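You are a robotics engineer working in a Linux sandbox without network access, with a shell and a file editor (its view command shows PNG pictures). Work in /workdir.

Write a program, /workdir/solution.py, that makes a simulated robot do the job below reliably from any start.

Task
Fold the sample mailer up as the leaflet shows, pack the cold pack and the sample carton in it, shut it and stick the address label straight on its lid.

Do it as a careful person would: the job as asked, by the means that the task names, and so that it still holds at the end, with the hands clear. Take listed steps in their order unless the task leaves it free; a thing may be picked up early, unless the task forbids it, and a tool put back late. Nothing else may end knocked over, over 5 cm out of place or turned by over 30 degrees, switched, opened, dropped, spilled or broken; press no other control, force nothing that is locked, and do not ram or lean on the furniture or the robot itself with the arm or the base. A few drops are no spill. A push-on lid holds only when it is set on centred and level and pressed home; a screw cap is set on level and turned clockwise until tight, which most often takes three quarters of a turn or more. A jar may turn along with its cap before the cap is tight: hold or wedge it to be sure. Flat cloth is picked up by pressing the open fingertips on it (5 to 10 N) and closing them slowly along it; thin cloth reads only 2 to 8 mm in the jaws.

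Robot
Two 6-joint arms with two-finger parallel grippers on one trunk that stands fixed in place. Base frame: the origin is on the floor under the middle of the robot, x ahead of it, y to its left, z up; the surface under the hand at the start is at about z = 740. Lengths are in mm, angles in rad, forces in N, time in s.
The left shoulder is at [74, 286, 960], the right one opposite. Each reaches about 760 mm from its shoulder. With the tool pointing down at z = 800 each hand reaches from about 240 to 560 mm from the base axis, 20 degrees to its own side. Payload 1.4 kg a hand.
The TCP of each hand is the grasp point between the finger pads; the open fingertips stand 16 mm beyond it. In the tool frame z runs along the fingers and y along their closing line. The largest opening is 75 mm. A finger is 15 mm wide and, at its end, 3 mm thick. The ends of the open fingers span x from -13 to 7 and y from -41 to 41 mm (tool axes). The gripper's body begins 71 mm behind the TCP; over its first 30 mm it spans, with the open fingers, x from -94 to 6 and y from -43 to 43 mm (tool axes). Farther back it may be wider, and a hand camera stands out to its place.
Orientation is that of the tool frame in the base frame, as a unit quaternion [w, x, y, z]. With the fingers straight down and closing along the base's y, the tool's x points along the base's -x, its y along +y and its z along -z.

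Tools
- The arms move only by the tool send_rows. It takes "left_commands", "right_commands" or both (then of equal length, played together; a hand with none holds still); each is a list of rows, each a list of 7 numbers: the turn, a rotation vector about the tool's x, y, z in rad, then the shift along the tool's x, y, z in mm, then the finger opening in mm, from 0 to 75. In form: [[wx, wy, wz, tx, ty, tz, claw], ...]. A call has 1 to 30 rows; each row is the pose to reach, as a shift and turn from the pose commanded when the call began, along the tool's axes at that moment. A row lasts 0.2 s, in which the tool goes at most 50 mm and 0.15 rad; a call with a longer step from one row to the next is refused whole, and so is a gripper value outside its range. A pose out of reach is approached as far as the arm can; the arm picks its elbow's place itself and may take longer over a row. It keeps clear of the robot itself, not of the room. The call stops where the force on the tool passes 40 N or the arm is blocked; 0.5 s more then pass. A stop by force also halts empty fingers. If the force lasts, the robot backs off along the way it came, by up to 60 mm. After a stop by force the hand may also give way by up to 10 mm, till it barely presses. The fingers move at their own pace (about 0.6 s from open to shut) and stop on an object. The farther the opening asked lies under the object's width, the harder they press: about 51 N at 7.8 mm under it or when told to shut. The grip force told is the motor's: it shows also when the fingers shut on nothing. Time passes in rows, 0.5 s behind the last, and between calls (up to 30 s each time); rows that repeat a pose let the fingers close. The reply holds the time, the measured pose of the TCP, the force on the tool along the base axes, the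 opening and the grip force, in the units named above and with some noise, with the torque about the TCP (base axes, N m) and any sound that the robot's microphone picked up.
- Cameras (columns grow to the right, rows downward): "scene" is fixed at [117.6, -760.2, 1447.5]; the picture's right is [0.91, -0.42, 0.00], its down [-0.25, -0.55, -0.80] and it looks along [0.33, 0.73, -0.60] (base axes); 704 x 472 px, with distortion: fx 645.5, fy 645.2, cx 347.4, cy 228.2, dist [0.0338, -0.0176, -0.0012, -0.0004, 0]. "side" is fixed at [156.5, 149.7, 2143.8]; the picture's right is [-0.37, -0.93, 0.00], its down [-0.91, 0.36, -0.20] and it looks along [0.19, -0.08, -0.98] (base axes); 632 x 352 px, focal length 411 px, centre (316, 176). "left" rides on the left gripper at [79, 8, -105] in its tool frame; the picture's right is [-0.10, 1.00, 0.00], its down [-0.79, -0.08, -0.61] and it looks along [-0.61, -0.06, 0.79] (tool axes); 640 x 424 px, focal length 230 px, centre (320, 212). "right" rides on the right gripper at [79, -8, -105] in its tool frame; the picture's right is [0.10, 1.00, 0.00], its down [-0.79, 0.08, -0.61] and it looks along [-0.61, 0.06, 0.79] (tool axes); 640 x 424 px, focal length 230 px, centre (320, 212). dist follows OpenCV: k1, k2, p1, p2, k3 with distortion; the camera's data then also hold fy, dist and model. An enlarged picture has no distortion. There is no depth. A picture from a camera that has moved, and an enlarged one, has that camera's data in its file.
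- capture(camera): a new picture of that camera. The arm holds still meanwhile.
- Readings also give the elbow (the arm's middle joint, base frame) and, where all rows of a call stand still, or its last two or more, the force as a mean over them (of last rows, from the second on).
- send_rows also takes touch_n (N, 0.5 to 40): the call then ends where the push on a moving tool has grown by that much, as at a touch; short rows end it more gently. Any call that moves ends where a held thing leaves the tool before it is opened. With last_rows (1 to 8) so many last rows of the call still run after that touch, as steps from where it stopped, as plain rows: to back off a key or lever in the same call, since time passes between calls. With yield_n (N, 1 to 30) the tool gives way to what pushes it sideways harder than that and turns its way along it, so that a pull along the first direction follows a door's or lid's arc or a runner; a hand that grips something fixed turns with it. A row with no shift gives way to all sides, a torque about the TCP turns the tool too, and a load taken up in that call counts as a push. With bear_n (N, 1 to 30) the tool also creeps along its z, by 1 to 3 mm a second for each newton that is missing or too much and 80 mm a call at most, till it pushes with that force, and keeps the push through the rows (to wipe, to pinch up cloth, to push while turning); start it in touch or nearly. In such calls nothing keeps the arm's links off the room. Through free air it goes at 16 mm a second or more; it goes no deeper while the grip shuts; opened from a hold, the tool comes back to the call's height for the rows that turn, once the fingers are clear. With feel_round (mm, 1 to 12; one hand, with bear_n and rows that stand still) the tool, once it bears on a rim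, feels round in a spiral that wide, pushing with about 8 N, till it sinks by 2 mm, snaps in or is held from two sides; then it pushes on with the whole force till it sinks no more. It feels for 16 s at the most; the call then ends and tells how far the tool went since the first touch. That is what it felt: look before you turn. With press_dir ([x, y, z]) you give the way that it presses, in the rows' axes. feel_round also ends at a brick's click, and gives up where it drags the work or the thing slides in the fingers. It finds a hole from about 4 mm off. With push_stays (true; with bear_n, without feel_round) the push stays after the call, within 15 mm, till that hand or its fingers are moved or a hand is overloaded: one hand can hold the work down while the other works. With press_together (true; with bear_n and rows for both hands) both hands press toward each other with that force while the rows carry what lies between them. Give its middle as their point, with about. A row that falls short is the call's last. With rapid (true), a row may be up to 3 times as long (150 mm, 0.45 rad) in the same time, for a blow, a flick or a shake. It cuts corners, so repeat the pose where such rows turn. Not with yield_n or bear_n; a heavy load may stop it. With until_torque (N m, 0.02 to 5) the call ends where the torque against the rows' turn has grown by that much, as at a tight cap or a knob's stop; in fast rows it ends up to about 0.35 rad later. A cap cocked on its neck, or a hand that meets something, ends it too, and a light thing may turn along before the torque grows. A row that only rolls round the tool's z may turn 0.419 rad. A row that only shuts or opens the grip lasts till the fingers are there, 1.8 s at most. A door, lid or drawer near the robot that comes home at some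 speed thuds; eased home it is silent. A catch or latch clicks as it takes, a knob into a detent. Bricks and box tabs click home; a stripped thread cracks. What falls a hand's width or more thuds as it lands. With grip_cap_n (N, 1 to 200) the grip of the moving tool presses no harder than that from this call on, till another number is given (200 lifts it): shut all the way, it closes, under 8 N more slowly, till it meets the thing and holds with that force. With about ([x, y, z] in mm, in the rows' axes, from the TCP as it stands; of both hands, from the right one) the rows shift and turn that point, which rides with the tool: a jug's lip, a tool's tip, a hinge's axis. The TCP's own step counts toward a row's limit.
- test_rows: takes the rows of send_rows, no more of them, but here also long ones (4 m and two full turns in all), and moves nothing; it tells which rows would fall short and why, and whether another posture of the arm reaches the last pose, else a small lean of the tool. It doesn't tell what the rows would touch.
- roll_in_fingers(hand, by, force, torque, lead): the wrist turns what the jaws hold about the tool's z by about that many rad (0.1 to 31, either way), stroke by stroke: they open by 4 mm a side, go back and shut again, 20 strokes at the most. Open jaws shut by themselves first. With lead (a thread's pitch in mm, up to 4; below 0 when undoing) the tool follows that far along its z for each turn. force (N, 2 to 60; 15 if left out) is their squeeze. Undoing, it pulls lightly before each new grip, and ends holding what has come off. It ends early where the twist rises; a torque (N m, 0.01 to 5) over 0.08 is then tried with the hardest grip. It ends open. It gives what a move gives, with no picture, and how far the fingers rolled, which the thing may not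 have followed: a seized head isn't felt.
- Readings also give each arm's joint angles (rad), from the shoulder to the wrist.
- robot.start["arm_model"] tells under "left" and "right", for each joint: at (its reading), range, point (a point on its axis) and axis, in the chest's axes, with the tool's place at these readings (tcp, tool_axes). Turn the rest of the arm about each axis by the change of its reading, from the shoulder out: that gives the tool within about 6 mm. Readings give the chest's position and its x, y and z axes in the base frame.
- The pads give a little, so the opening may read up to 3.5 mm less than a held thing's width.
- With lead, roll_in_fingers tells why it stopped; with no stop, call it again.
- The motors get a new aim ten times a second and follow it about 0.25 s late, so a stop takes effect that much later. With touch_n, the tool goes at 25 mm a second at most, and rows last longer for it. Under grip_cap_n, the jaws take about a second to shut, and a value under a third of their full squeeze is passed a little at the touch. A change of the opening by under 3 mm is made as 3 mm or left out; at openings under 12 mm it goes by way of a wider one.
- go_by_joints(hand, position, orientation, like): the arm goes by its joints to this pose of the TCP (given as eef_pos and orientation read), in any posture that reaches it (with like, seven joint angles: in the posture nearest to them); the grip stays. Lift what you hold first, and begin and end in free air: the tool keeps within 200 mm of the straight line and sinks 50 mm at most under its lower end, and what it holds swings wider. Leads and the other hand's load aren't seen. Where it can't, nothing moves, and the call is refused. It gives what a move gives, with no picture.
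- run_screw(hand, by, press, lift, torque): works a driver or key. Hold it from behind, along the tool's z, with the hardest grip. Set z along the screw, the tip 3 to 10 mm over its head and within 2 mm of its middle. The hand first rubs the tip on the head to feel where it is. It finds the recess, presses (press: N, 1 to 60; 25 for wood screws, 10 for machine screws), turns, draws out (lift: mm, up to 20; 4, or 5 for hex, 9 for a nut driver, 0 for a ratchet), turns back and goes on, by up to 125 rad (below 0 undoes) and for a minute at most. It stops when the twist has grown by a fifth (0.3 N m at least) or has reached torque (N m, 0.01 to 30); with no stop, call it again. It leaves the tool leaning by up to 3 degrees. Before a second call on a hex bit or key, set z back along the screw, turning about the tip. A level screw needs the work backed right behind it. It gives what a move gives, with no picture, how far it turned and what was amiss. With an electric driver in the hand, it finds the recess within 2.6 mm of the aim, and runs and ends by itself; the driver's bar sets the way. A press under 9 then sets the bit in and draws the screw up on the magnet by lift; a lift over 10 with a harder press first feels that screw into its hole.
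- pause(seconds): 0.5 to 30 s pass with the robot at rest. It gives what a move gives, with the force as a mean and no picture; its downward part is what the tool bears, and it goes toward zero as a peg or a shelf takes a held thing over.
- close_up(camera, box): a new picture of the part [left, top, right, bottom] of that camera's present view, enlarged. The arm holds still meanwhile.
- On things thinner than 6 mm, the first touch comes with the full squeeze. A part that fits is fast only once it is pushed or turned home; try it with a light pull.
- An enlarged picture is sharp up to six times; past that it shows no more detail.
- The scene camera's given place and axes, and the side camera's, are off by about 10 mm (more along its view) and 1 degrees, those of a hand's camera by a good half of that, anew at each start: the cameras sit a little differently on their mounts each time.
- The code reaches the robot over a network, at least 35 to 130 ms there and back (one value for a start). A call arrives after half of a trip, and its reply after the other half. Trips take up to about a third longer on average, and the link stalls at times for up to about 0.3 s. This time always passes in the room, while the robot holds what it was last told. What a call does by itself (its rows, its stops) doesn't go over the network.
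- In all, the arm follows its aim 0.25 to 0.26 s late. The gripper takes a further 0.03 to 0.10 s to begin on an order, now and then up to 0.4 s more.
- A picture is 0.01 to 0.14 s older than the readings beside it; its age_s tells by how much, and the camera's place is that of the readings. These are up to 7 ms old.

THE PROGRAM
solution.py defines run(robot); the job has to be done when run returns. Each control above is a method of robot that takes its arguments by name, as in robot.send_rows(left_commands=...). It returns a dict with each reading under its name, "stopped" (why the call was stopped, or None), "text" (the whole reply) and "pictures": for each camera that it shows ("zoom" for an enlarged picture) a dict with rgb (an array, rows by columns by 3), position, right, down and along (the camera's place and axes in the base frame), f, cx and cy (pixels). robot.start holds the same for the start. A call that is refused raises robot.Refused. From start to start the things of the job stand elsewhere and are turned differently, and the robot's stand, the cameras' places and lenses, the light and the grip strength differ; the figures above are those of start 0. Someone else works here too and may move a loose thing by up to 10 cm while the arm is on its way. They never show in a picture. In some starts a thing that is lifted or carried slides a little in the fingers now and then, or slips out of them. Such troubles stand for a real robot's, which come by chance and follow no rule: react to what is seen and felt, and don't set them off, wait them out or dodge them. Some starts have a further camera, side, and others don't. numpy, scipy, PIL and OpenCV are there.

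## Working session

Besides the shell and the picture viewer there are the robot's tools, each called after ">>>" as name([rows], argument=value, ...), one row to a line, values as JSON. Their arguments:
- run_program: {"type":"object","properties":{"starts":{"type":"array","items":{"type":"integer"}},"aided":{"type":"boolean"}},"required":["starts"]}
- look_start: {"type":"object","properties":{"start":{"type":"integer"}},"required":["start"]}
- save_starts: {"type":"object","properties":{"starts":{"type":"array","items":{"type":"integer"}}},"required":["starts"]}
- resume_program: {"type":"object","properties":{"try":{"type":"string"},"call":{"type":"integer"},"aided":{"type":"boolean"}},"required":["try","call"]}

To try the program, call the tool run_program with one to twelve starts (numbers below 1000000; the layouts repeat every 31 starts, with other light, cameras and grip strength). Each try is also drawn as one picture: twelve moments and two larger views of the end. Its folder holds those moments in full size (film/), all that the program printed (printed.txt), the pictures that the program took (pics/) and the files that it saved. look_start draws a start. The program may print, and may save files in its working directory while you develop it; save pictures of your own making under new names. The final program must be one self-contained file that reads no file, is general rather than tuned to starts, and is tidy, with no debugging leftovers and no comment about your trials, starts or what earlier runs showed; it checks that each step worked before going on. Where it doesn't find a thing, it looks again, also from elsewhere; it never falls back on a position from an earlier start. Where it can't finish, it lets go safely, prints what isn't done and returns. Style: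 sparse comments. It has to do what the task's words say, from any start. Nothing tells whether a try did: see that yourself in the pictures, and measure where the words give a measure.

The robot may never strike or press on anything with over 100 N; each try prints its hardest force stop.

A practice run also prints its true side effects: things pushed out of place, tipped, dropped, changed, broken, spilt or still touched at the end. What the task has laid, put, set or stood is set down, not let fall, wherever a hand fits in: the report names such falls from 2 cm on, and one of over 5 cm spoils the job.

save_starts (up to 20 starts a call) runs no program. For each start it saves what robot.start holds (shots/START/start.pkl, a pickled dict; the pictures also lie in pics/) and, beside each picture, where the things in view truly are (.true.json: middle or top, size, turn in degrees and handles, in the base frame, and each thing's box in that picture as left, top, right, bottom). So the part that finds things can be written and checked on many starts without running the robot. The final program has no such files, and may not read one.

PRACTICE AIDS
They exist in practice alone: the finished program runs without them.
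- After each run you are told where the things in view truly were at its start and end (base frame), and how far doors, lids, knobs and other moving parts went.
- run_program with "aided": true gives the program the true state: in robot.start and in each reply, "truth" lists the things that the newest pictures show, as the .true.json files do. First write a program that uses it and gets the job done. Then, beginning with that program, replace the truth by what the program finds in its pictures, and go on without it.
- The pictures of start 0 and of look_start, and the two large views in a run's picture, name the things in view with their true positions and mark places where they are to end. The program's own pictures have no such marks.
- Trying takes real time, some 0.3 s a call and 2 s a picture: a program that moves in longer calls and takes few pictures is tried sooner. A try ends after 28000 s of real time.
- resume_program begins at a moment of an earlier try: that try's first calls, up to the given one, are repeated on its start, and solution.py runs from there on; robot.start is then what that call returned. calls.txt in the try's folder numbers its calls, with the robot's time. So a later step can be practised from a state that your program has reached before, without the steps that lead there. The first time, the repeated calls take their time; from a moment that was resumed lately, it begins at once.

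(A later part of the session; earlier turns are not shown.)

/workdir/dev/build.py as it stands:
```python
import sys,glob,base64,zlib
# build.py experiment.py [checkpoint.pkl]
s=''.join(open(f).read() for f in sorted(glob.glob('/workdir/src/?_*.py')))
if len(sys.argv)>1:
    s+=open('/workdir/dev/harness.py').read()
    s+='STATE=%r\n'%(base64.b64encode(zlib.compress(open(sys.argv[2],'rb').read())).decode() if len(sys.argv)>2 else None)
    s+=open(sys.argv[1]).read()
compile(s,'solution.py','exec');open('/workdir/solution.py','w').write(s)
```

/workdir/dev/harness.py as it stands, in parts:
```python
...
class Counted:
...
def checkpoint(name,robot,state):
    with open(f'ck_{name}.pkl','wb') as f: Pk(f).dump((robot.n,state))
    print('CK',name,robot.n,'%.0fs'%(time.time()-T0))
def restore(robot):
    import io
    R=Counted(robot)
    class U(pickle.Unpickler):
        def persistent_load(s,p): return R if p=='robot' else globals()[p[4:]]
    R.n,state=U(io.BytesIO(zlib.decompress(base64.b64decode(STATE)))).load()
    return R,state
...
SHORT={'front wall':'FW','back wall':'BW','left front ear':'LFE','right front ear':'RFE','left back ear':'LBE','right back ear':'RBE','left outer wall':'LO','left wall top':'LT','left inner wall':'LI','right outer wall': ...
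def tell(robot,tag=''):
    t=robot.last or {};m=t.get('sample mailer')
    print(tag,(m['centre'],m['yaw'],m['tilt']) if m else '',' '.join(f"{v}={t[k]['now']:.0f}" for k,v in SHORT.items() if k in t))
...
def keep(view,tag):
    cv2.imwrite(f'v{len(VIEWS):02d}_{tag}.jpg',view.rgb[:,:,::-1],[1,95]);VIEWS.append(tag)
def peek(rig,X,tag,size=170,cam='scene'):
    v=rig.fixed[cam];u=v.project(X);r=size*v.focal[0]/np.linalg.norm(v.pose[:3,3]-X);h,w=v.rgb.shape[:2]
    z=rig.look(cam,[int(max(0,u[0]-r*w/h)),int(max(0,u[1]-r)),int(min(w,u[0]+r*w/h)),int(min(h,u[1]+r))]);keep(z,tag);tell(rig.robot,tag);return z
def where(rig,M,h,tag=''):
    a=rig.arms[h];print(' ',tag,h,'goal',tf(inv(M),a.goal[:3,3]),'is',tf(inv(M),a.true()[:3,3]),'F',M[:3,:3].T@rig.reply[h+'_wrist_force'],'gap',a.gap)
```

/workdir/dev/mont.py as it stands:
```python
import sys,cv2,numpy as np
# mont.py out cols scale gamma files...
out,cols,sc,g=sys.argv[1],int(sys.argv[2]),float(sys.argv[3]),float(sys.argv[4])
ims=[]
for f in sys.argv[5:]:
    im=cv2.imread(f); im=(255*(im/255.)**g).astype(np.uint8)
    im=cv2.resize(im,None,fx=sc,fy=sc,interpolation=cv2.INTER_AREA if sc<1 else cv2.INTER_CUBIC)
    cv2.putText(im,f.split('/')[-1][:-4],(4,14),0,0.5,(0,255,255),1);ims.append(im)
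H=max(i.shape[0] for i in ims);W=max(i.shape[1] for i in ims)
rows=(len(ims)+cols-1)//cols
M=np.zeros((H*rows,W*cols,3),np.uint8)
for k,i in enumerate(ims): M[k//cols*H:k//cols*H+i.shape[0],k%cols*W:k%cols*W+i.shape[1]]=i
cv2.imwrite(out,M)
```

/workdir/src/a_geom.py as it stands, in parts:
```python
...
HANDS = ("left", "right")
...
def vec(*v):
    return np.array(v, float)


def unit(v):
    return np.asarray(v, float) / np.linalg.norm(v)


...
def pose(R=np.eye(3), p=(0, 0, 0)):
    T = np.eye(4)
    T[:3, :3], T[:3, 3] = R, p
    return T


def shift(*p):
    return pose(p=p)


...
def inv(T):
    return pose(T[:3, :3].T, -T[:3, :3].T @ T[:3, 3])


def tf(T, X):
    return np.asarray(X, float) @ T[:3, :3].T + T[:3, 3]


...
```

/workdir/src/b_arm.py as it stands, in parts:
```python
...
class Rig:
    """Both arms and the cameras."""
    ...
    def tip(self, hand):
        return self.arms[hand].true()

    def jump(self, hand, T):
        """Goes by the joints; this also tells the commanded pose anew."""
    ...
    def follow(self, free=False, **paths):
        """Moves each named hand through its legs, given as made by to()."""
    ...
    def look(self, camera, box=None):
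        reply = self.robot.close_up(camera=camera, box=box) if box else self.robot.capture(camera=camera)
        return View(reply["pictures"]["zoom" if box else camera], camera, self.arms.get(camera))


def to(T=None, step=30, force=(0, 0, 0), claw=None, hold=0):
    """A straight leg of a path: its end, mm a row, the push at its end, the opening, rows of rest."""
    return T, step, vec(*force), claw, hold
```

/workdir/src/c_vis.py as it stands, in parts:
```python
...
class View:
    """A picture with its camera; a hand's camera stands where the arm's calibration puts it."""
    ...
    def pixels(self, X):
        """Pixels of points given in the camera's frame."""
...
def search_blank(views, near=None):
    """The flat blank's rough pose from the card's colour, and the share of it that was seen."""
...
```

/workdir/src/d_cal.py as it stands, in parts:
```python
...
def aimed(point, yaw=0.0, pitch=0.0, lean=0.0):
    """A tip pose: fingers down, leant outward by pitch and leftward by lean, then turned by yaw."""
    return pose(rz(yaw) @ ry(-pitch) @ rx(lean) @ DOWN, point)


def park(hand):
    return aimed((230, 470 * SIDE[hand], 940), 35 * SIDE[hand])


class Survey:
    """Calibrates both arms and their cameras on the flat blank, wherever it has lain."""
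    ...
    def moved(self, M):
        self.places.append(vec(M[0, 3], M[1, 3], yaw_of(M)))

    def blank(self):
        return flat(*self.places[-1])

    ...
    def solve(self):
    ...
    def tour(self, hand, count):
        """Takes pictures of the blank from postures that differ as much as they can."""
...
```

>>> run_program(starts=[16], aided=true)

```text
start 16: the program crashed; ended at 119 s after 57 calls; force stops 0; side effects: none; picture: runs/010_start16/film.png
truly, at the start (base frame, mm): sample mailer middle [441.0, 112.0, 741.0], turned -89.0 degrees; cold pack middle [543.0, 429.0, 749.0], turned 109.0 degrees; sample mailer inside top [445.0, 112.0, 743.0], turned -89.0 degrees; sample carton middle [361.0, 412.0, 749.0], turned 177.0 degrees; address label middle [485.0, -301.0, 816.0], turned -54.0 degrees; sample mailer right front ear middle [355.0, -1.0, 741.0], turned to -0.0 degrees (shut 90.0, open 0.0); sample mailer left front ear middle [349.0, 221.0, 741.0], turned to -0.0 degrees (shut 90.0, open 0.0); sample mailer left inner wall middle [437.0, 301.0, 741.0], turned to 0.0 degrees (shut 90.0, open 0.0); sample mailer left wall top middle [437.0, 267.0, 741.0], turned to 0.0 degrees (shut 90.0, open 0.0); sample mailer left outer wall middle [438.0, 232.0, 741.0], turned to -0.0 degrees (shut 90.0, open 0.0); sample mailer front wall middle [351.0, 110.0, 741.0], turned to 0.0 degrees (shut 90.0, open 0.0); sample mailer right wall top middle [445.0, -43.0, 741.0], turned to 0.0 degrees (shut 90.0, open 0.0); sample mailer right outer wall middle [444.0, -8.0, 741.0], turned to -0.0 degrees (shut 90.0, open 0.0); sample mailer right inner wall middle [446.0, -77.0, 741.0], turned to 0.0 degrees (shut 90.0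, open 0.0); sample mailer left back ear middle [528.0, 225.0, 741.0], turned to 0.0 degrees (shut 90.0, open 0.0); sample mailer right back ear middle [533.0, 3.0, 741.0], turned to 0.0 degrees (shut 90.0, open 0.0)
truly, at the end (base frame, mm): sample mailer middle [441.0, 112.0, 741.0], turned -89.0 degrees; cold pack middle [543.0, 429.0, 749.0], turned 109.0 degrees; sample mailer inside top [445.0, 112.0, 743.0], turned -89.0 degrees; sample carton middle [361.0, 412.0, 749.0], turned 177.0 degrees; address label middle [485.0, -301.0, 816.0], turned -54.0 degrees; sample mailer back wall middle [532.0, 114.0, 741.0], turned to -0.0 degrees (shut 90.0, open 0.0); sample mailer right outer wall middle [444.0, -8.0, 742.0], turned to 0.0 degrees (shut 90.0, open 0.0); sample mailer right back ear middle [533.0, 3.0, 742.0], turned to 0.0 degrees (shut 90.0, open 0.0); sample mailer right wall top middle [445.0, -43.0, 742.0], turned to 0.0 degrees (shut 90.0, open 0.0); sample mailer front wall middle [351.0, 110.0, 742.0], turned to 0.0 degrees (shut 90.0, open 0.0); sample mailer right front ear middle [355.0, -1.0, 742.0], turned to 0.0 degrees (shut 90.0, open 0.0); sample mailer lid middle [621.0, 116.0, 742.0], turned to 0.0 degrees (shut 90.0, open 0.0); sample mailer right inner wall middle [446.0, -77.0, 742.0], turned to 0.0 degrees (shut 90.0, open 0.0); sample mailer left outer wall middle [438.0, 232.0, 742.0], turned to 0.0 degrees (shut 90.0, open 0.0); sample mailer left back ear middle [528.0, 225.0, 742.0], turned to 0.0 degrees (shut 90.0, open 0.0); sample mailer right lid wing middle [624.0, 16.0, 742.0], turned to 0.0 degrees (shut 90.0, open 0.0)
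truly, parts that move: sample mailer right front ear turns from 90 (shut) to 0 (open) degrees: -0 at the start, -0 to -0 on the way, 0 at the end; sample mailer left front ear turns from 90 (shut) to 0 (open) degrees: -0 at the start, -0 to -0 on the way, 0 at the end; sample mailer left inner wall turns from 90 (shut) to 0 (open) degrees: 0 at the start, 0 to 0 on the way, -0 at the end; sample mailer left wall top turns from 90 (shut) to 0 (open) degrees: 0 at the start, 0 to 0 on the way, 0 at the end; sample mailer left outer wall turns from 90 (shut) to 0 (open) degrees: -0 at the start, -0 to -0 on the way, 0 at the end; sample mailer front wall turns from 90 (shut) to 0 (open) degrees: 0 at the start, 0 to 0 on the way, 0 at the end; sample mailer right wall top turns from 90 (shut) to 0 (open) degrees: 0 at the start, 0 to 0 on the way, 0 at the end; sample mailer right outer wall turns from 90 (shut) to 0 (open) degrees: -0 at the start, -0 to -0 on the way, 0 at the end
1.1] [-0.1 -0.4  0.4] [-5.3 -3.4 -1.3] [ 0.2 -0.3 -0.1] [-6.8 -2.7 -2.9] [ 92.3 107.5 115.1 116.8 101.8 111.5] [ 0.2 -4.2 -1.8  0.8  0.2  0.9]
[-0.3 -0.4 -0.5  2.1  0.8 -0.8] [-0.  -0.3 -0.3] [-1.  -2.9  2. ] [ 0.2 -0.3 -0. ] [-3.6 -3.6 -3.8] [ 75.  103.8 133.6 114.4 106.3  91.9] [ 0.1 -4.7 -2.3  1.7  0.5  0.5]
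  air left goal [  0. -30.  25.] is [ -0.1 -33.4  25.3] F [0.4 0.3 1. ] gap 0.0
  settled left goal [  0. -30.  25.] is [ -0.  -29.9  24. ] F [-0.2  0.3  0.6] gap 0.0
  touch left goal [  0. -30.   3.] is [ -3.4 -37.5   3.3] F [-0.2 -2.5  8. ] gap 0.0
  air left goal [30. 30. 25.] is [29.6 27.4 23.8] F [0.5 0.4 0.7] gap 0.0
  settled left goal [30. 30. 25.] is [28.9 29.  23.8] F [ 1.8  1.7 -1.3] gap 0.0
  touch left goal [30. 30.  3.] is [25.7 23.7  4.1] F [-0.8 -3.6  8.6] gap 0.0
  air left goal [-50. -60.  25.] is [-51.1 -61.8  23.3] F [-0.6  0.9  0.8] gap 0.0
  settled left goal [-50. -60.  25.] is [-50.1 -60.9  24.7] F [-0.4  1.  -1.7] gap 0.0
  touch left goal [-50. -60.   3.] is [-53.4 -64.3   3.2] F [-1.7 -0.7  7.1] gap 0.0
  air right goal [  0. -30.  25.] is [  0.5 -31.9  23.3] F [-1.5  0.9  0.3] gap 0.0
  settled right goal [  0. -30.  25.] is [ -0.9 -30.5  26.8] F [-4.1  2.8 -0.3] gap 0.0
  touch right goal [  0. -30.   3.] is [  3.6 -35.8   2.1] F [ 1.9 -2.4  8.8] gap 0.0
  air right goal [30. 30. 25.] is [32.6 29.2 24.1] F [-0.1  0.4  0.4] gap 0.0
  settled right goal [30. 30. 25.] is [29.9 29.1 23.4] F [ 0.5  1.6 -2.1] gap 0.0
  touch right goal [30. 30.  3.] is [35.1 24.5  2.9] F [ 2.2 -0.1 10.5] gap 0.0
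Traceback (most recent call last):
  File "solution.py", line 651, in run
    rig.follow(free=True,**{h:[to(shift(0,0,40)@T,45,claw=0),to(T,10)]});where(rig,M,h,'air');rig.settle(h);where(rig,M,h,'settled')
    ~~~~~~~~~~^^^^^^^^^^^^^^^^^^^^^^^^^^^^^^^^^^^^^^^^^^^^^^^^^^^^^^^^^^
  File "solution.py", line 308, in follow
    rows.append((arm.lead(P, begin + (force - begin) * (i + 1) / len(poses)), claw))
                 ~~~~~~~~^^^^^^^^^^^^^^^^^^^^^^^^^^^^^^^^^^^^^^^^^^^^^^^^^^^
  File "solution.py", line 217, in lead
    q = self.solve(T)
  File "solution.py", line 212, in solve
    raise Trouble(f"the {self.hand} hand does not reach {T[:3, 3].round()}")
<run_path>.Trouble: the right hand does not reach [408. 122. 805.]
```

```bash
cd /workdir; cat > dev/e5.py <<'E'
UP=vec(0,0,1)
def facing(d,tilt,x):
    d=unit(d);z=d*np.sin(np.radians(tilt))-UP*np.cos(np.radians(tilt));x=unit(x-z*(z@x));return np.stack([x,np.cross(z,x),z],1)
def at(R,P,c=(0,0,0)): return pose(R,P-R@vec(*c))
def run(robot):
    robot=Counted(robot);rig=Rig(robot);sv=Survey(rig)
    rig.fixed={k:View(p,k) for k,p in robot.start['pictures'].items() if k not in HANDS}
    sv.moved(search_blank([View(p,k) for k,p in robot.start['pictures'].items()])[0])
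    for h in HANDS: rig.jump(h,park(h))
    for h in HANDS:
        sv.tour(h,6);t=time.time();print(sv.solve(),time.time()-t,sv.places,[s[4] is not None for s in sv.sights])
        rig.follow(free=True,**{h:[to(park(h),45)]})
    checkpoint('cal',robot,(rig,sv))
    M=sv.blank()
    T=aimed(tf(M,(30,-10,2)),30,30,10)
    rig.follow(right=[to(shift(0,0,80)@T,45,claw=0),to(shift(0,0,15)@T,20),to(T,5),to(T,force=(0,0,-8),hold=1)]);where(rig,M,'right','hold')
    checkpoint('hold',robot,(rig,sv))
    def scoop(H,d,L,tilt,gap,angles,tag,push=3):
        H=tf(M,H);d=M[:3,:3]@d;R=facing(d,tilt,vec(-1,0,0));c=vec(0,(gap/2+1.5)*np.sign(-R[2,1]) if gap else 0,0)
        P=lambda r,a,up=0:at(R,H-d*r*np.cos(np.radians(a))+UP*(r*np.sin(np.radians(a))+up),c)
        F=lambda a:push*(d*np.cos(np.radians(a))-UP*np.sin(np.radians(a)))
        rig.follow(free=True,left=[to(P(L+12,0,90),45,claw=gap),to(P(L+12,0,15),20),to(P(L+12,0,-.5),5)]);where(rig,M,'left','down')
        rig.follow(left=[to(P(L-2,0,-.5),4),to(P(L-2,0,-.5),force=F(0),hold=1)]);where(rig,M,'left','in');peek(rig,H-d*L,tag+'in',70)
        rig.follow(left=[to(P(L-3,10),3,F(5)),to(P(L-3,20),3,F(10))]);where(rig,M,'left','up');peek(rig,H-d*L,tag+'up',70)
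        rig.follow(left=[to(P(L-18,25),5)]+[to(P(L-18,a),6) for a in range(35,angles[0]+1,10)]);where(rig,M,'left','arc');peek(rig,H,tag+'arc',100)
        rig.follow(left=[to(P(L-18,angles[0]-30),10),to(shift(0,0,60)@P(L-18,angles[0]-30),20)]);peek(rig,H,tag+'free',100)
    scoop((-85,-85,0),vec(1,0,0),55.4,15,0,[95],'LFE')
    scoop((-85,85,0),vec(1,0,0),55.4,40,30,[95],'LBE')
    scoop((-158,0,0),vec(1,0,0),62,30,0,[95],'LI')
    checkpoint('end',robot,(rig,sv))
E
python3 dev/build.py dev/e5.py
```

```text
(no output)
```

>>> run_program(starts=[16], aided=true)

```text
start 16: the program ran to its end; ended at 120 s after 56 calls; force stops 0; side effects: parcel is still touched; picture: runs/011_start16/film.png
truly, at the start (base frame, mm): sample mailer middle [441.0, 112.0, 741.0], turned -89.0 degrees; cold pack middle [543.0, 429.0, 749.0], turned 109.0 degrees; sample mailer inside top [445.0, 112.0, 743.0], turned -89.0 degrees; sample carton middle [361.0, 412.0, 749.0], turned 177.0 degrees; address label middle [485.0, -301.0, 816.0], turned -54.0 degrees; sample mailer right front ear middle [355.0, -1.0, 741.0], turned to -0.0 degrees (shut 90.0, open 0.0); sample mailer left front ear middle [349.0, 221.0, 741.0], turned to -0.0 degrees (shut 90.0, open 0.0); sample mailer left inner wall middle [437.0, 301.0, 741.0], turned to 0.0 degrees (shut 90.0, open 0.0); sample mailer left wall top middle [437.0, 267.0, 741.0], turned to 0.0 degrees (shut 90.0, open 0.0); sample mailer left outer wall middle [438.0, 232.0, 741.0], turned to -0.0 degrees (shut 90.0, open 0.0); sample mailer front wall middle [351.0, 110.0, 741.0], turned to 0.0 degrees (shut 90.0, open 0.0); sample mailer right wall top middle [445.0, -43.0, 741.0], turned to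 0.0 degrees (shut 90.0, open 0.0); sample mailer right outer wall middle [444.0, -8.0, 741.0], turned to -0.0 degrees (shut 90.0, open 0.0); sample mailer right inner wall middle [446.0, -77.0, 741.0], turned to 0.0 degrees (shut 90.0, open 0.0); sample mailer left back ear middle [528.0, 225.0, 741.0], turned to 0.0 degrees (shut 90.0, open 0.0); sample mailer right back ear middle [533.0, 3.0, 741.0], turned to 0.0 degrees (shut 90.0, open 0.0)
truly, at the end (base frame, mm): sample mailer middle [441.0, 112.0, 741.0], turned -89.0 degrees; cold pack middle [543.0, 429.0, 749.0], turned 109.0 degrees; sample mailer inside top [445.0, 112.0, 743.0], turned -89.0 degrees; sample carton middle [361.0, 412.0, 749.0], turned 177.0 degrees; address label middle [485.0, -301.0, 816.0], turned -54.0 degrees; sample mailer front wall middle [351.0, 110.0, 742.0], turned to 0.1 degrees (shut 90.0, open 0.0); sample mailer right outer wall middle [444.0, -8.0, 742.0], turned to 0.0 degrees (shut 90.0, open 0.0); sample mailer right front ear middle [355.0, -1.0, 742.0], turned to 0.0 degrees (shut 90.0, open 0.0); sample mailer left inner wall middle [437.0, 301.0, 742.0], turned to 0.0 degrees (shut 90.0, open 0.0); sample mailer back wall middle [532.0, 114.0, 741.0], turned to -0.0 degrees (shut 90.0, open 0.0); sample mailer left wall top middle [438.0, 267.0, 742.0], turned to -0.0 degrees (shut 90.0, open 0.0); sample mailer right wall top middle [445.0, -43.0, 742.0], turned to -0.0 degrees (shut 90.0, open 0.0); sample mailer left outer wall middle [438.0, 232.0, 742.0], turned to 0.0 degrees (shut 90.0, open 0.0); sample mailer right back ear middle [533.0, 3.0, 742.0], turned to 0.0 degrees (shut 90.0, open 0.0); sample mailer right inner wall middle [446.0, -77.0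, 742.0], turned to -0.0 degrees (shut 90.0, open 0.0); sample mailer left front ear middle [350.0, 221.0, 742.0], turned to 0.0 degrees (shut 90.0, open 0.0)
truly, parts that move: sample mailer right front ear turns from 90 (shut) to 0 (open) degrees: -0 at the start, -0 to -0 on the way, 0 at the end; sample mailer left front ear turns from 90 (shut) to 0 (open) degrees: -0 at the start, -0 to -0 on the way, 0 at the end; sample mailer left inner wall turns from 90 (shut) to 0 (open) degrees: 0 at the start, 0 to 0 on the way, 0 at the end; sample mailer left wall top turns from 90 (shut) to 0 (open) degrees: 0 at the start, 0 to 0 on the way, -0 at the end; sample mailer left outer wall turns from 90 (shut) to 0 (open) degrees: -0 at the start, -0 to -0 on the way, 0 at the end; sample mailer front wall turns from 90 (shut) to 0 (open) degrees: 0 at the start, 0 to 0.1 on the way, 0.1 at the end; sample mailer right wall top turns from 90 (shut) to 0 (open) degrees: 0 at the start, 0 to 0 on the way, -0 at the end; sample mailer right outer wall turns from 90 (shut) to 0 (open) degrees: -0 at the start, -0 to -0 on the way, 0 at the end
, False, False, False, False, False, False]
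CK cal 28 51s
  hold right goal [ 30. -10.   2.] is [ 31.5 -14.7   2.4] F [ 2.8 -1.8 16. ] gap 0.0
CK hold 29 56s
  down left goal [-152.4  -85.    -0.5] is [-150.5  -86.1   -0.1] F [-0.2  0.6  2.9] gap 0.0
  in left goal [-138.4  -85.    -0.5] is [-140.1  -86.1    0. ] F [-6.2  1.3 -1. ] gap 0.0
LFEin ([441.0, 112.0, 741.0], -89.0, 0) FW=0 BW=-0 LFE=0 RFE=0 RBE=0 LO=0 LT=0 LI=-0 RO=0 RT=0 RI=-0
  up left goal [-134.2  -85.    17.9] is [-122.4  -86.2   19.3] F [-0.1 -0.6 -1. ] gap 0.0
LFEup ([441.0, 112.0, 741.0], -89.0, 0) FW=0 BW=-0 LFE=0 RFE=0 RBE=0 LO=0 LT=0 LI=-0 RO=0 RT=-0 RI=-0
  arc left goal [-81.7 -85.   37.3] is [-81.7 -85.6  37.6] F [-1.  -1.4  0.1] gap 0.0
LFEarc ([441.0, 112.0, 741.0], -89.0, 0) FW=0 BW=-0 LFE=0 RFE=0 RBE=0 LO=0 LT=-0 LI=-0 RO=0 RT=-0 RI=-0
LFEfree ([441.0, 112.0, 741.0], -89.0, 0) FW=0 BW=-0 LFE=0 RFE=0 RBE=0 LO=0 LT=-0 LI=-0 RO=0 RT=-0 RI=-0
  down left goal [-139.8   84.8   10.1] is [-143.9   84.5    9.8] F [0.  0.4 3.5] gap 30.0
  in left goal [-125.8   84.8   10.1] is [-127.1   85.9   10.9] F [-5.4  3.7  0.2] gap 30.0
LBEin ([441.0, 112.0, 741.0], -89.0, 0) FW=0 BW=0 RFE=0 LBE=0 RBE=0 LO=0 LT=-0 LI=-0 RO=0 RT=-0 LW=0
  up left goal [-121.6   84.8   28.5] is [-108.6   81.    29.5] F [-1.3  3.3 -0.4] gap 30.0
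LBEup ([441.0, 112.0, 741.0], -89.0, 0) FW=0 BW=-0 RFE=0 LBE=-0 RBE=0 LO=0 LT=-0 LI=-0 RO=0 RT=-0 LW=0
  arc left goal [-69.1  84.8  47.9] is [-65.1  82.3  51. ] F [-0.1  5.5 -0.7] gap 30.0
LBEarc ([441.0, 112.0, 741.0], -89.0, 0) FW=0 BW=-0 RFE=0 LBE=-0 RBE=0 LO=0 LT=-0 RO=0 RT=-0 LID=0 LW=0
LBEfree ([441.0, 112.0, 741.0], -89.0, 0) FW=0 BW=-0 RFE=0 LBE=-0 RBE=0 LO=0 LT=0 RO=0 RT=-0 RI=-0 LW=0
  down left goal [-232.     0.    -0.5] is [-235.4   -1.9    0.7] F [-1.1  0.3  5.3] gap 0.0
  in left goal [-218.     0.    -0.5] is [-219.3    0.2    0.6] F [-4.5  1.2 -0.4] gap 0.0
LIin ([441.0, 112.0, 741.0], -89.0, 0) FW=0 BW=-0 LFE=0 RFE=0 LBE=-0 RBE=0 LO=0 LT=-0 LI=-0 RO=0 RT=-0
  up left goal [-213.4    0.    20.2] is [-200.3   -5.6   21.6] F [-1.3  1.9 -1.2] gap 0.0
LIup ([441.0, 112.0, 741.0], -89.0, 0) FW=0 BW=-0 LFE=0 RFE=0 LBE=-0 RBE=0 LO=0 LT=-0 LI=-0 RO=0 RT=-0
  arc left goal [-154.2    0.    43.8] is [-149.7   -0.3   45.3] F [-1.6  2.4 -0.2] gap 0.0
LIarc ([441.0, 112.0, 741.0], -89.0, 0) FW=0 BW=-0 LFE=0 RFE=0 LBE=-0 RBE=0 LO=0 LT=-0 LI=0 RO=0 RT=-0
LIfree ([441.0, 112.0, 741.0], -89.0, 0) FW=0 BW=-0 RFE=0 LBE=-0 RBE=0 LO=0 LT=-0 LI=0 RO=0 RT=-0 RI=-0
CK end 56 119s
```

```bash
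cd /workdir/runs/011_start16; head -3 printed.txt; python3 /workdir/dev/mont.py /workdir/tmp/a.png 2 1 0.5 v00*.jpg v01*.jpg v04*.jpg v08*.jpg
```

```text
2.9076865022711567 0.378751277923584 [array([430.4, 101.7, -89.9])] [True, True, True, False, False, False]
2.3034950485505763 0.6594080924987793 [array([438.7, 109.8, -89. ])] [True, True, True, False, False, False, False, False, False, False, False, False]
CK cal 28 51s
```

View /workdir/tmp/a.png

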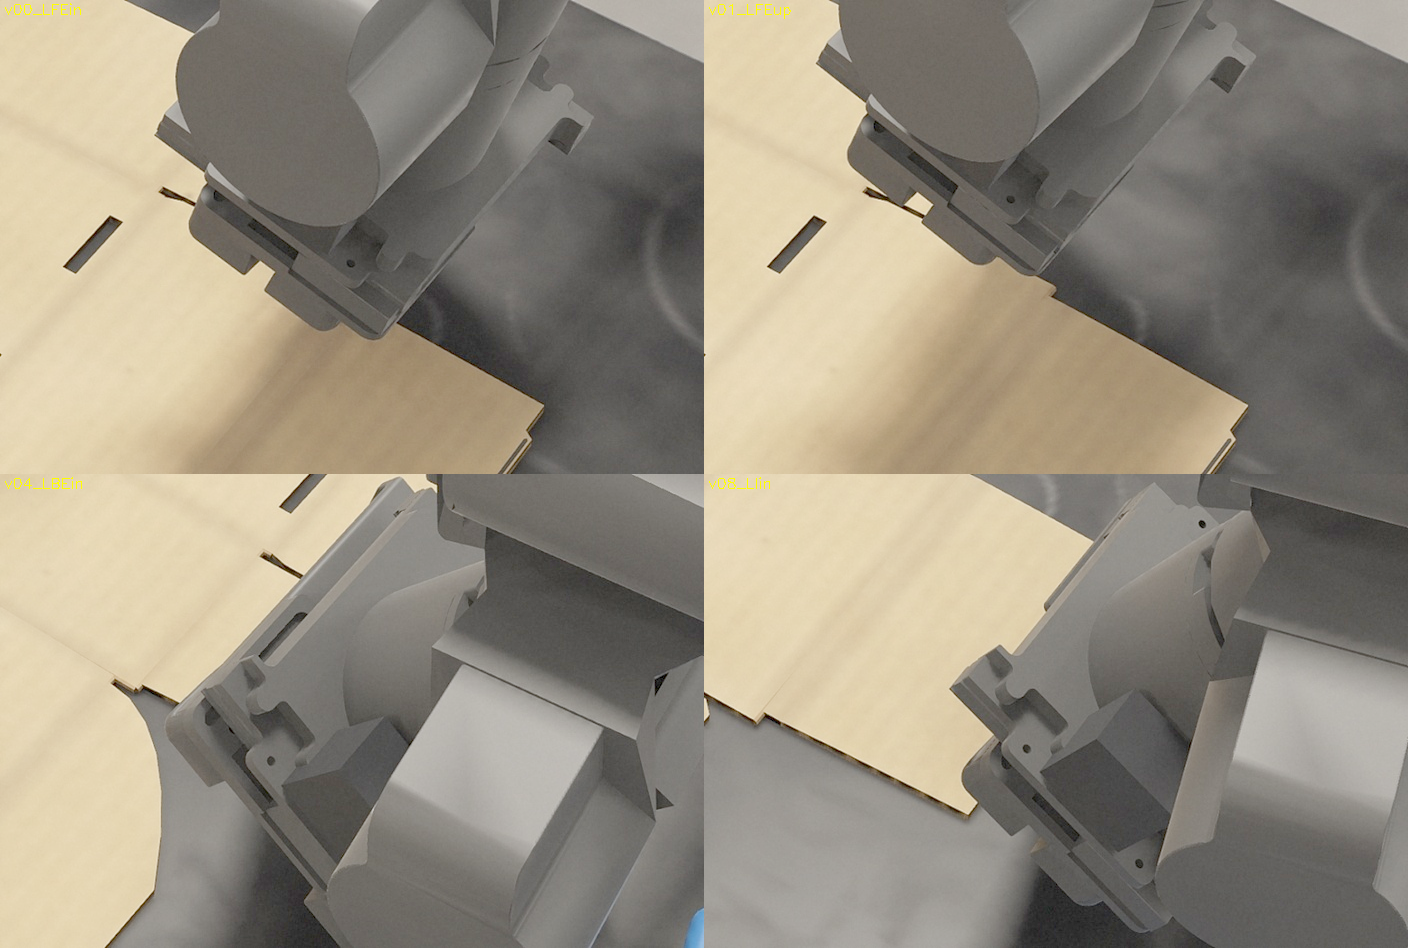

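```bash
cd /workdir; cat >> dev/harness.py <<'E'
def tipcam(rig,h,tag,r=40):
    c=View.pixels(type('V',(),dict(focal=vec(230.1,230.1),centre=vec(320,212),dist=None))(),tf(inv(rig.arms[h].mount),(0,0,0)))
    z=rig.look(h,[int(c[0]-1.5*r),int(c[1]-r),int(c[0]+1.5*r),int(c[1]+r)]);keep(z,tag);tell(rig.robot,tag);return z
E
cat > dev/e6.py <<'E'
UP=vec(0,0,1)
def facing(d,tilt,x):
    d=unit(d);z=d*np.sin(np.radians(tilt))-UP*np.cos(np.radians(tilt));x=unit(x-z*(z@x));return np.stack([x,np.cross(z,x),z],1)
def at(R,P,c=(0,0,0)): return pose(R,P-R@vec(*c))
def run(robot):
    robot,(rig,sv)=restore(robot);M=sv.blank()
    def scoop(H,d,L,tilt,gap,tag,push=3):
        H=tf(M,H);d=M[:3,:3]@d;R=facing(d,tilt,vec(-1,0,0));c=vec(0,(gap/2+1.5)*np.sign(-R[2,1]) if gap else 0,0)
        P=lambda r,a,up=0:at(R,H-d*r*np.cos(np.radians(a))+UP*(r*np.sin(np.radians(a))+up),c)
        F=lambda a:push*(d*np.cos(np.radians(a))-UP*np.sin(np.radians(a)))
        def w(t): print(' ',tag,t,tf(inv(M),tf(rig.tip('left'),c)),M[:3,:3].T@rig.reply['left_wrist_force'])
        rig.follow(free=True,left=[to(P(L+12,0,40),45,claw=gap),to(P(L+12,0,15),20),to(P(L+12,0,-1.5),5)]);w('down')
        rig.follow(left=[to(P(L-2,0,-1.5),4),to(P(L-2,0,-1.5),force=F(0),hold=1)]);w('in');tipcam(rig,'left',tag+'in')
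        for up in (0,2,4,7,12):
            rig.follow(left=[to(P(L-2,0,up),2,F(0),hold=1)]);w(up)
        tipcam(rig,'left',tag+'up')
        rig.follow(left=[to(P(L+12,0,10),10),to(P(L+12,0,40),20)])
    scoop((-85,-85,0),vec(1,0,0),55.4,20,0,'A',6)
    scoop((-85,-85,0),vec(1,0,0),55.4,25,30,'B',6)
    scoop((-85,-85,0),vec(1,0,0),55.4,55,50,'C',4)
E
python3 dev/build.py dev/e6.py runs/011_start16/ck_hold.pkl; sed -n 27,31p runs/011_start16/calls.txt
```

```text
27 67.9 s capture
28 73.2 s send_rows
29 79.0 s send_rows
30 82.7 s send_rows
31 84.5 s send_rows
```

>>> resume_program(try="011_start16", call=29, aided=true)

```text
start 16: the program ran to its end; ended at 115 s after 30 calls; force stops 0; side effects: parcel is still touched; picture: runs/012_start16/film.png
truly, at the start (base frame, mm): sample mailer middle [441.0, 112.0, 741.0], turned -89.0 degrees; cold pack middle [543.0, 429.0, 749.0], turned 109.0 degrees; sample mailer inside top [445.0, 112.0, 743.0], turned -89.0 degrees; sample carton middle [361.0, 412.0, 749.0], turned 177.0 degrees; address label middle [485.0, -301.0, 816.0], turned -54.0 degrees; sample mailer right front ear middle [355.0, -1.0, 741.0], turned to -0.0 degrees (shut 90.0, open 0.0); sample mailer left front ear middle [349.0, 221.0, 741.0], turned to -0.0 degrees (shut 90.0, open 0.0); sample mailer left inner wall middle [437.0, 301.0, 741.0], turned to 0.0 degrees (shut 90.0, open 0.0); sample mailer left wall top middle [437.0, 267.0, 741.0], turned to 0.0 degrees (shut 90.0, open 0.0); sample mailer left outer wall middle [438.0, 232.0, 741.0], turned to -0.0 degrees (shut 90.0, open 0.0); sample mailer front wall middle [351.0, 110.0, 741.0], turned to 0.0 degrees (shut 90.0, open 0.0); sample mailer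 right wall top middle [445.0, -43.0, 741.0], turned to 0.0 degrees (shut 90.0, open 0.0); sample mailer right outer wall middle [444.0, -8.0, 741.0], turned to -0.0 degrees (shut 90.0, open 0.0); sample mailer right inner wall middle [446.0, -77.0, 741.0], turned to 0.0 degrees (shut 90.0, open 0.0); sample mailer left back ear middle [528.0, 225.0, 741.0], turned to 0.0 degrees (shut 90.0, open 0.0); sample mailer right back ear middle [533.0, 3.0, 741.0], turned to 0.0 degrees (shut 90.0, open 0.0)
truly, at the end (base frame, mm): sample mailer middle [441.0, 112.0, 741.0], turned -88.0 degrees; cold pack middle [543.0, 429.0, 749.0], turned 109.0 degrees; sample mailer inside top [445.0, 112.0, 743.0], turned -88.0 degrees; sample carton middle [361.0, 412.0, 749.0], turned 177.0 degrees; address label middle [485.0, -301.0, 816.0], turned -54.0 degrees; sample mailer left front ear middle [349.0, 221.0, 742.0], turned to 1.3 degrees (shut 90.0, open 0.0); sample mailer front wall middle [351.0, 109.0, 742.0], turned to 0.0 degrees (shut 90.0, open 0.0); sample mailer right outer wall middle [444.0, -8.0, 742.0], turned to 0.0 degrees (shut 90.0, open 0.0); sample mailer right front ear middle [355.0, -2.0, 742.0], turned to 0.0 degrees (shut 90.0, open 0.0); sample mailer left wall top middle [437.0, 267.0, 742.0], turned to -0.0 degrees (shut 90.0, open 0.0); sample mailer left outer wall middle [438.0, 232.0, 742.0], turned to 0.0 degrees (shut 90.0, open 0.0); sample mailer left inner wall middle [436.0, 301.0, 742.0], turned to -0.0 degrees (shut 90.0, open 0.0); sample mailer back wall middle [532.0, 114.0, 742.0], turned to 0.0 degrees (shut 90.0, open 0.0); sample mailer right wall top middle [445.0, -43.0, 742.0], turned to -0.0 degrees (shut 90.0, open 0.0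); sample mailer right back ear middle [533.0, 3.0, 742.0], turned to 0.0 degrees (shut 90.0, open 0.0); sample mailer right inner wall middle [446.0, -77.0, 742.0], turned to -0.0 degrees (shut 90.0, open 0.0)
truly, parts that move: sample mailer right front ear turns from 90 (shut) to 0 (open) degrees: -0 at the start, -0 to -0 on the way, 0 at the end; sample mailer left front ear turns from 90 (shut) to 0 (open) degrees: -0 at the start, -0 to 12.3 on the way, 1.3 at the end; sample mailer left inner wall turns from 90 (shut) to 0 (open) degrees: 0 at the start, 0 to 0 on the way, -0 at the end; sample mailer left wall top turns from 90 (shut) to 0 (open) degrees: 0 at the start, 0 to 0 on the way, -0 at the end; sample mailer left outer wall turns from 90 (shut) to 0 (open) degrees: -0 at the start, -0 to -0 on the way, 0 at the end; sample mailer front wall turns from 90 (shut) to 0 (open) degrees: 0 at the start, 0 to 0 on the way, 0 at the end; sample mailer right wall top turns from 90 (shut) to 0 (open) degrees: 0 at the start, 0 to 0 on the way, -0 at the end; sample mailer right outer wall turns from 90 (shut) to 0 (open) degrees: -0 at the start, -0 to -0 on the way, 0 at the end
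  A down [-151.6  -86.6    0.2] [-1.8  0.8  5.1]
  A in [-139.6  -85.8   -0.3] [-8.8  2.   1.3]
Ain ([441.0, 112.0, 741.0], -89.0, 0) FW=0 BW=-0 LFE=0 RFE=0 RBE=0 LO=0 LT=-0 LI=-0 RO=0 RT=-0 RI=-0
  A 0 [-139.6  -86.     0.2] [-8.4  1.3 -1.6]
  A 2 [-139.6  -86.4    1.6] [-8.8 -0.5 -1.5]
  A 4 [-139.6  -86.     3.6] [-7.1 -0.7 -1.6]
  A 7 [-139.4  -86.     7.6] [-7.   0.1 -1.6]
  A 12 [-138.6  -86.6   11.5] [-6.5  0.1 -0.6]
Aup ([441.0, 112.0, 741.0], -89.0, 0) FW=0 BW=-0 LFE=12 RFE=0 RBE=0 LO=0 LT=-0 LI=-0 RO=0 RT=-0 RI=-0
  B down [-153.9  -88.1   -0.3] [-2.6  1.3  6. ]
  B in [-139.1  -85.3   -0.2] [-7.   0.8  0.1]
Bin ([441.0, 112.0, 741.0], -89.0, 0) FW=0 BW=-0 LFE=-0 RFE=0 RBE=0 LO=0 LT=-0 LI=-0 RO=0 RT=-0 RI=-0
  B 0 [-139.1  -85.7   -0.2] [-8.   1.  -1.1]
  B 2 [-139.1  -85.4    1.6] [-8.3 -0.3 -1. ]
  B 4 [-139.1  -85.4    4.1] [-5.9  0.3 -0.8]
  B 7 [-138.7  -85.3    6.2] [-6.   0.4 -1.2]
  B 12 [-119.1  -88.4   17. ] [-0.3 -0.2 -1.5]
Bup ([441.0, 112.0, 741.0], -89.0, 0) FW=0 BW=-0 LFE=-0 RFE=0 RBE=0 LO=0 LT=-0 LI=-0 RO=0 RT=-0 RI=-0
  C down [-152.9  -87.9    1.2] [-1.1 -3.2  4.6]
  C in [-139.7  -83.5    0.8] [-5.4  1.   0. ]
Cin ([441.0, 112.0, 741.0], -89.0, 0) FW=0 BW=-0 LFE=0 RFE=0 RBE=0 LO=0 LT=-0 LI=0 RO=0 RT=-0 RI=-0
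  C 0 [-140.1  -84.1    1.2] [-6.8  0.6  0.3]
  C 2 [-140.2  -83.7    1.7] [-6.9  1.1 -1.7]
  C 4 [-139.9  -85.4    3.1] [-7.4  1.  -1.2]
  C 7 [-128.2  -91.4   12.1] [-1.4  1.1 -2.1]
  C 12 [-127.6  -91.4   17.3] [-1.1  0.5 -0.8]
Cup ([441.0, 112.0, 741.0], -88.0, 0) FW=0 BW=0 LFE=1 RFE=0 RBE=0 LO=0 LT=-0 LI=-0 RO=0 RT=-0 RI=-0
```

```bash
cd /workdir/runs/012_start16; python3 /workdir/dev/mont.py /workdir/tmp/a.png 2 1 0.5 v00*.jpg v01*.jpg v02*.jpg v04*.jpg
```

```text
(no output)
```

View /workdir/tmp/a.png

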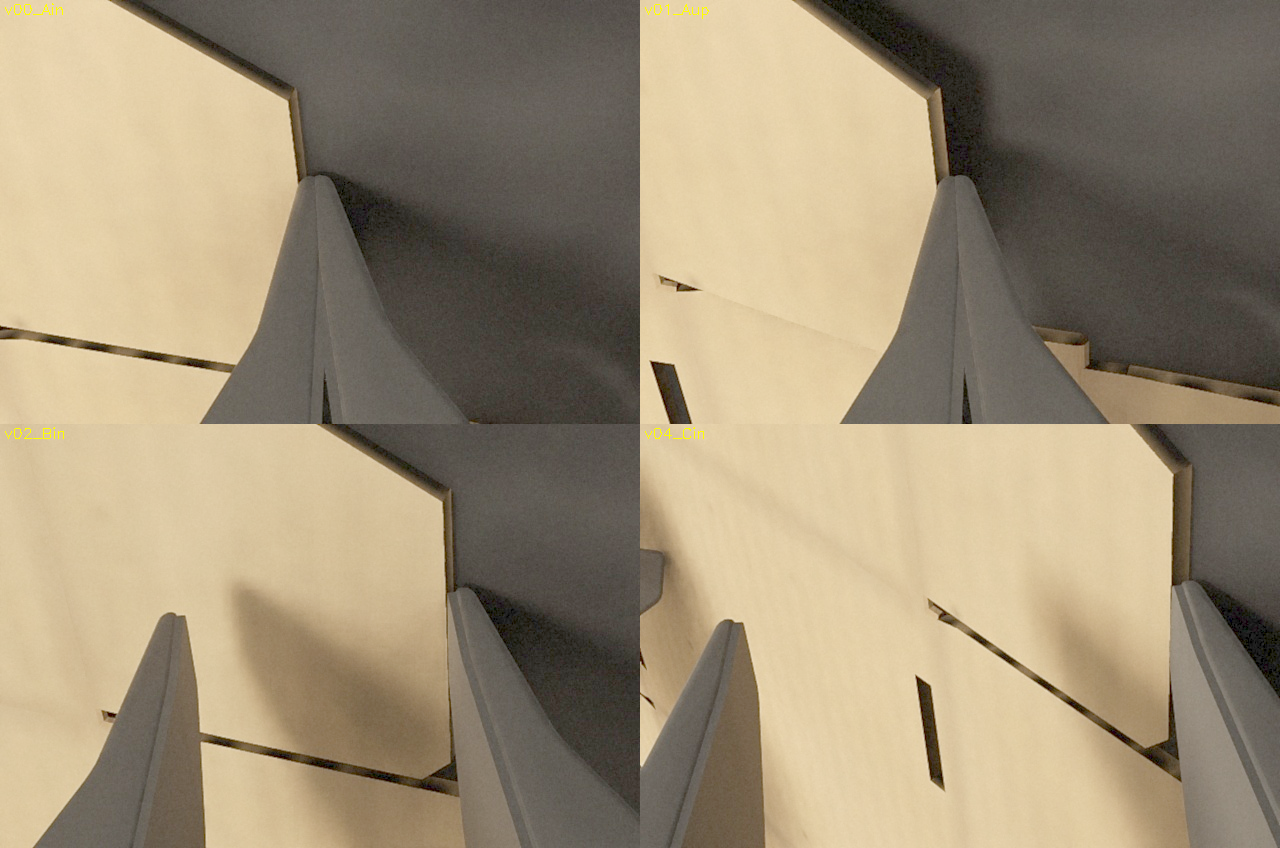

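```bash
cd /workdir; cat >> dev/harness.py <<'E'
UP=vec(0,0,1)
def facing(d,tilt,x):
    d=unit(d);z=d*np.sin(np.radians(tilt))-UP*np.cos(np.radians(tilt));x=unit(x-z*(z@x));return np.stack([x,np.cross(z,x),z],1)
def at(R,P,c=(0,0,0)): return pose(R,P-R@vec(*c))
def ang(rig,*names):
    rig.look('side');t=rig.robot.last;inv_={v:k for k,v in SHORT.items()}
    return ' '.join(f"{n}={t[inv_[n]]['now']:.0f}" if inv_[n] in t else n+'=?' for n in names)
E
cat > dev/e7.py <<'E'
def run(robot):
    robot,(rig,sv)=restore(robot);M=sv.blank()
    def test(H,d,L,tilt,name,walk,folds,push=7):
        H=tf(M,H);d=M[:3,:3]@d;R=facing(d,tilt,vec(-1,0,0))
        P=lambda r,a,up=0:at(R,H-d*r*np.cos(np.radians(a))+UP*(r*np.sin(np.radians(a))+up))
        F=lambda a:push*(d*np.cos(np.radians(a))-UP*np.sin(np.radians(a)))
        def w(t): print(' ',t,tf(inv(M),rig.tip('left')[:3,3]),M[:3,:3].T@rig.reply['left_wrist_force'],ang(rig,*name))
        rig.follow(free=True,left=[to(P(L+12,0,80),45,claw=0),to(P(L+12,0,15),20),to(P(L+12,0,-1.5),5)])
        rig.follow(left=[to(P(L-1,0,-1.5),4),to(P(L-1,0,-1.5),force=F(0),hold=1),to(P(L-1,10),2,F(10))]+[to(P(L-1,a),3,F(a)) for a in range(20,walk+1,10)]);w('walk')
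        rig.follow(left=[to(P(L-1,walk)),to(P(L+15,walk),10),to(P(L+20,walk/2),15),to(P(L+20,5),15,hold=3)]);w('free')
        for f in folds:
            rig.follow(left=[to(P(L+10,0,1),15),to(P(L-12,0,2),8)]+[to(P(L-15,a),8) for a in np.linspace(15,f,int(f/15))]+[to(hold=1)]);w(f'fold {f}')
            rig.follow(left=[to(P(L-15,a),15) for a in np.linspace(f,15,int(f/15))]+[to(P(L+15,5),15,hold=3)]);w('free')
        robot.pause(seconds=20);w('later')
        rig.follow(left=[to(P(L+20,0,80),20)])
    test((-85,-85,0),vec(1,0,0),55.4,15,['LFE'],60,[90,120,150])
    test((-158,0,0),vec(1,0,0),62,15,['LO','LT','LI'],60,[90])
    checkpoint('end',robot,(rig,sv))
E
python3 dev/build.py dev/e7.py runs/011_start16/ck_hold.pkl
```

```text
(no output)
```

>>> resume_program(try="011_start16", call=29, aided=true)

```text
start 16: the program ran to its end; ended at 186 s after 34 calls; force stops 0; side effects: parcel is still touched; picture: runs/013_start16/film.png
truly, at the start (base frame, mm): sample mailer middle [441.0, 112.0, 741.0], turned -89.0 degrees; cold pack middle [543.0, 429.0, 749.0], turned 109.0 degrees; sample mailer inside top [445.0, 112.0, 743.0], turned -89.0 degrees; sample carton middle [361.0, 412.0, 749.0], turned 177.0 degrees; address label middle [485.0, -301.0, 816.0], turned -54.0 degrees; sample mailer right front ear middle [355.0, -1.0, 741.0], turned to -0.0 degrees (shut 90.0, open 0.0); sample mailer left front ear middle [349.0, 221.0, 741.0], turned to -0.0 degrees (shut 90.0, open 0.0); sample mailer left inner wall middle [437.0, 301.0, 741.0], turned to 0.0 degrees (shut 90.0, open 0.0); sample mailer left wall top middle [437.0, 267.0, 741.0], turned to 0.0 degrees (shut 90.0, open 0.0); sample mailer left outer wall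 middle [438.0, 232.0, 741.0], turned to -0.0 degrees (shut 90.0, open 0.0); sample mailer front wall middle [351.0, 110.0, 741.0], turned to 0.0 degrees (shut 90.0, open 0.0); sample mailer right wall top middle [445.0, -43.0, 741.0], turned to 0.0 degrees (shut 90.0, open 0.0); sample mailer right outer wall middle [444.0, -8.0, 741.0], turned to -0.0 degrees (shut 90.0, open 0.0); sample mailer right inner wall middle [446.0, -77.0, 741.0], turned to 0.0 degrees (shut 90.0, open 0.0); sample mailer left back ear middle [528.0, 225.0, 741.0], turned to 0.0 degrees (shut 90.0, open 0.0); sample mailer right back ear middle [533.0, 3.0, 741.0], turned to 0.0 degrees (shut 90.0, open 0.0)
truly, at the end (base frame, mm): sample mailer middle [441.0, 112.0, 741.0], turned -89.0 degrees; cold pack middle [543.0, 429.0, 749.0], turned 109.0 degrees; sample mailer inside top [445.0, 112.0, 743.0], turned -89.0 degrees; sample carton middle [361.0, 412.0, 749.0], turned 177.0 degrees; address label middle [485.0, -301.0, 816.0], turned -54.0 degrees; sample mailer front wall middle [351.0, 110.0, 741.0], turned to 0.0 degrees (shut 90.0, open 0.0); sample mailer right outer wall middle [444.0, -8.0, 741.0], turned to 0.0 degrees (shut 90.0, open 0.0); sample mailer left inner wall middle [437.0, 299.0, 754.0], turned to 18.2 degrees (shut 90.0, open 0.0); sample mailer right front ear middle [355.0, -1.0, 742.0], turned to 0.0 degrees (shut 90.0, open 0.0); sample mailer back wall middle [532.0, 114.0, 741.0], turned to -0.0 degrees (shut 90.0, open 0.0); sample mailer right wall top middle [445.0, -43.0, 741.0], turned to -0.0 degrees (shut 90.0, open 0.0); sample mailer left wall top middle [438.0, 267.0, 742.0], turned to 5.0 degrees (shut 90.0, open 0.0); sample mailer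 right back ear middle [533.0, 3.0, 742.0], turned to 0.0 degrees (shut 90.0, open 0.0); sample mailer left front ear middle [350.0, 200.0, 767.0], turned to 79.3 degrees (shut 90.0, open 0.0); sample mailer right inner wall middle [446.0, -77.0, 741.0], turned to 0.0 degrees (shut 90.0, open 0.0); sample mailer left outer wall middle [438.0, 232.0, 741.0], turned to -0.0 degrees (shut 90.0, open 0.0)
truly, parts that move: sample mailer right front ear turns from 90 (shut) to 0 (open) degrees: -0 at the start, -0 to -0 on the way, 0 at the end; sample mailer left front ear turns from 90 (shut) to 0 (open) degrees: -0 at the start, -0 to 151 on the way, 79.3 at the end; sample mailer left inner wall turns from 90 (shut) to 0 (open) degrees: 0 at the start, -0.3 to 53.3 on the way, 18.2 at the end; sample mailer left wall top turns from 90 (shut) to 0 (open) degrees: 0 at the start, -0.5 to 17.8 on the way, 5 at the end; sample mailer left outer wall turns from 90 (shut) to 0 (open) degrees: -0 at the start, -0 to 0.7 on the way, -0 at the end; sample mailer front wall turns from 90 (shut) to 0 (open) degrees: 0 at the start, 0 to 0 on the way, 0 at the end; sample mailer right wall top turns from 90 (shut) to 0 (open) degrees: 0 at the start, 0 to 0 on the way, -0 at the end; sample mailer right outer wall turns from 90 (shut) to 0 (open) degrees: -0 at the start, -0 to -0 on the way, 0 at the end
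  walk [-99.1 -86.5  42.1] [-0.5  0.6 -1.6] LFE=7
  free [-155.7  -87.8    7.4] [1.5 0.7 0.5] LFE=7
  fold 90 [-95.2 -87.4  45.5] [-1.5 -1.3 -0.3] LFE=81
  free [-154.9  -87.4    5.7] [ 0.2 -1.9  1.2] LFE=40
  fold 120 [-69.8 -86.   33.1] [-2.4 -1.8  1.1] LFE=118
  free [-156.3  -86.7    6.7] [ 1.4 -2.1  0.7] LFE=61
  fold 150 [-53.3 -86.9  20.4] [-1.2 -2.3  1.9] LFE=151
  free [-156.   -86.9    6.3] [ 0.4 -2.3  0.5] LFE=79
  later [-156.   -86.9    6.3] [ 0.4 -2.3  0.5] LFE=79
  walk [-170.7   -1.2   43.9] [-0.1  0.9 -0.5] LO=1 LT=-0 LI=-0
  free [-240.    -0.6    5.1] [ 0.3 -0.3  1. ] LO=1 LT=-0 LI=-0
  fold 90 [-179.    -1.4   57.7] [-5.   0.7  7.8] LO=-0 LT=18 LI=53
  free [-241.1   -3.2    4.9] [ 0.1 -3.   1.1] LO=-0 LT=5 LI=18
  later [-241.1   -3.2    4.9] [ 0.1 -3.   1.1] LO=-0 LT=5 LI=18
CK end 63 160s
```

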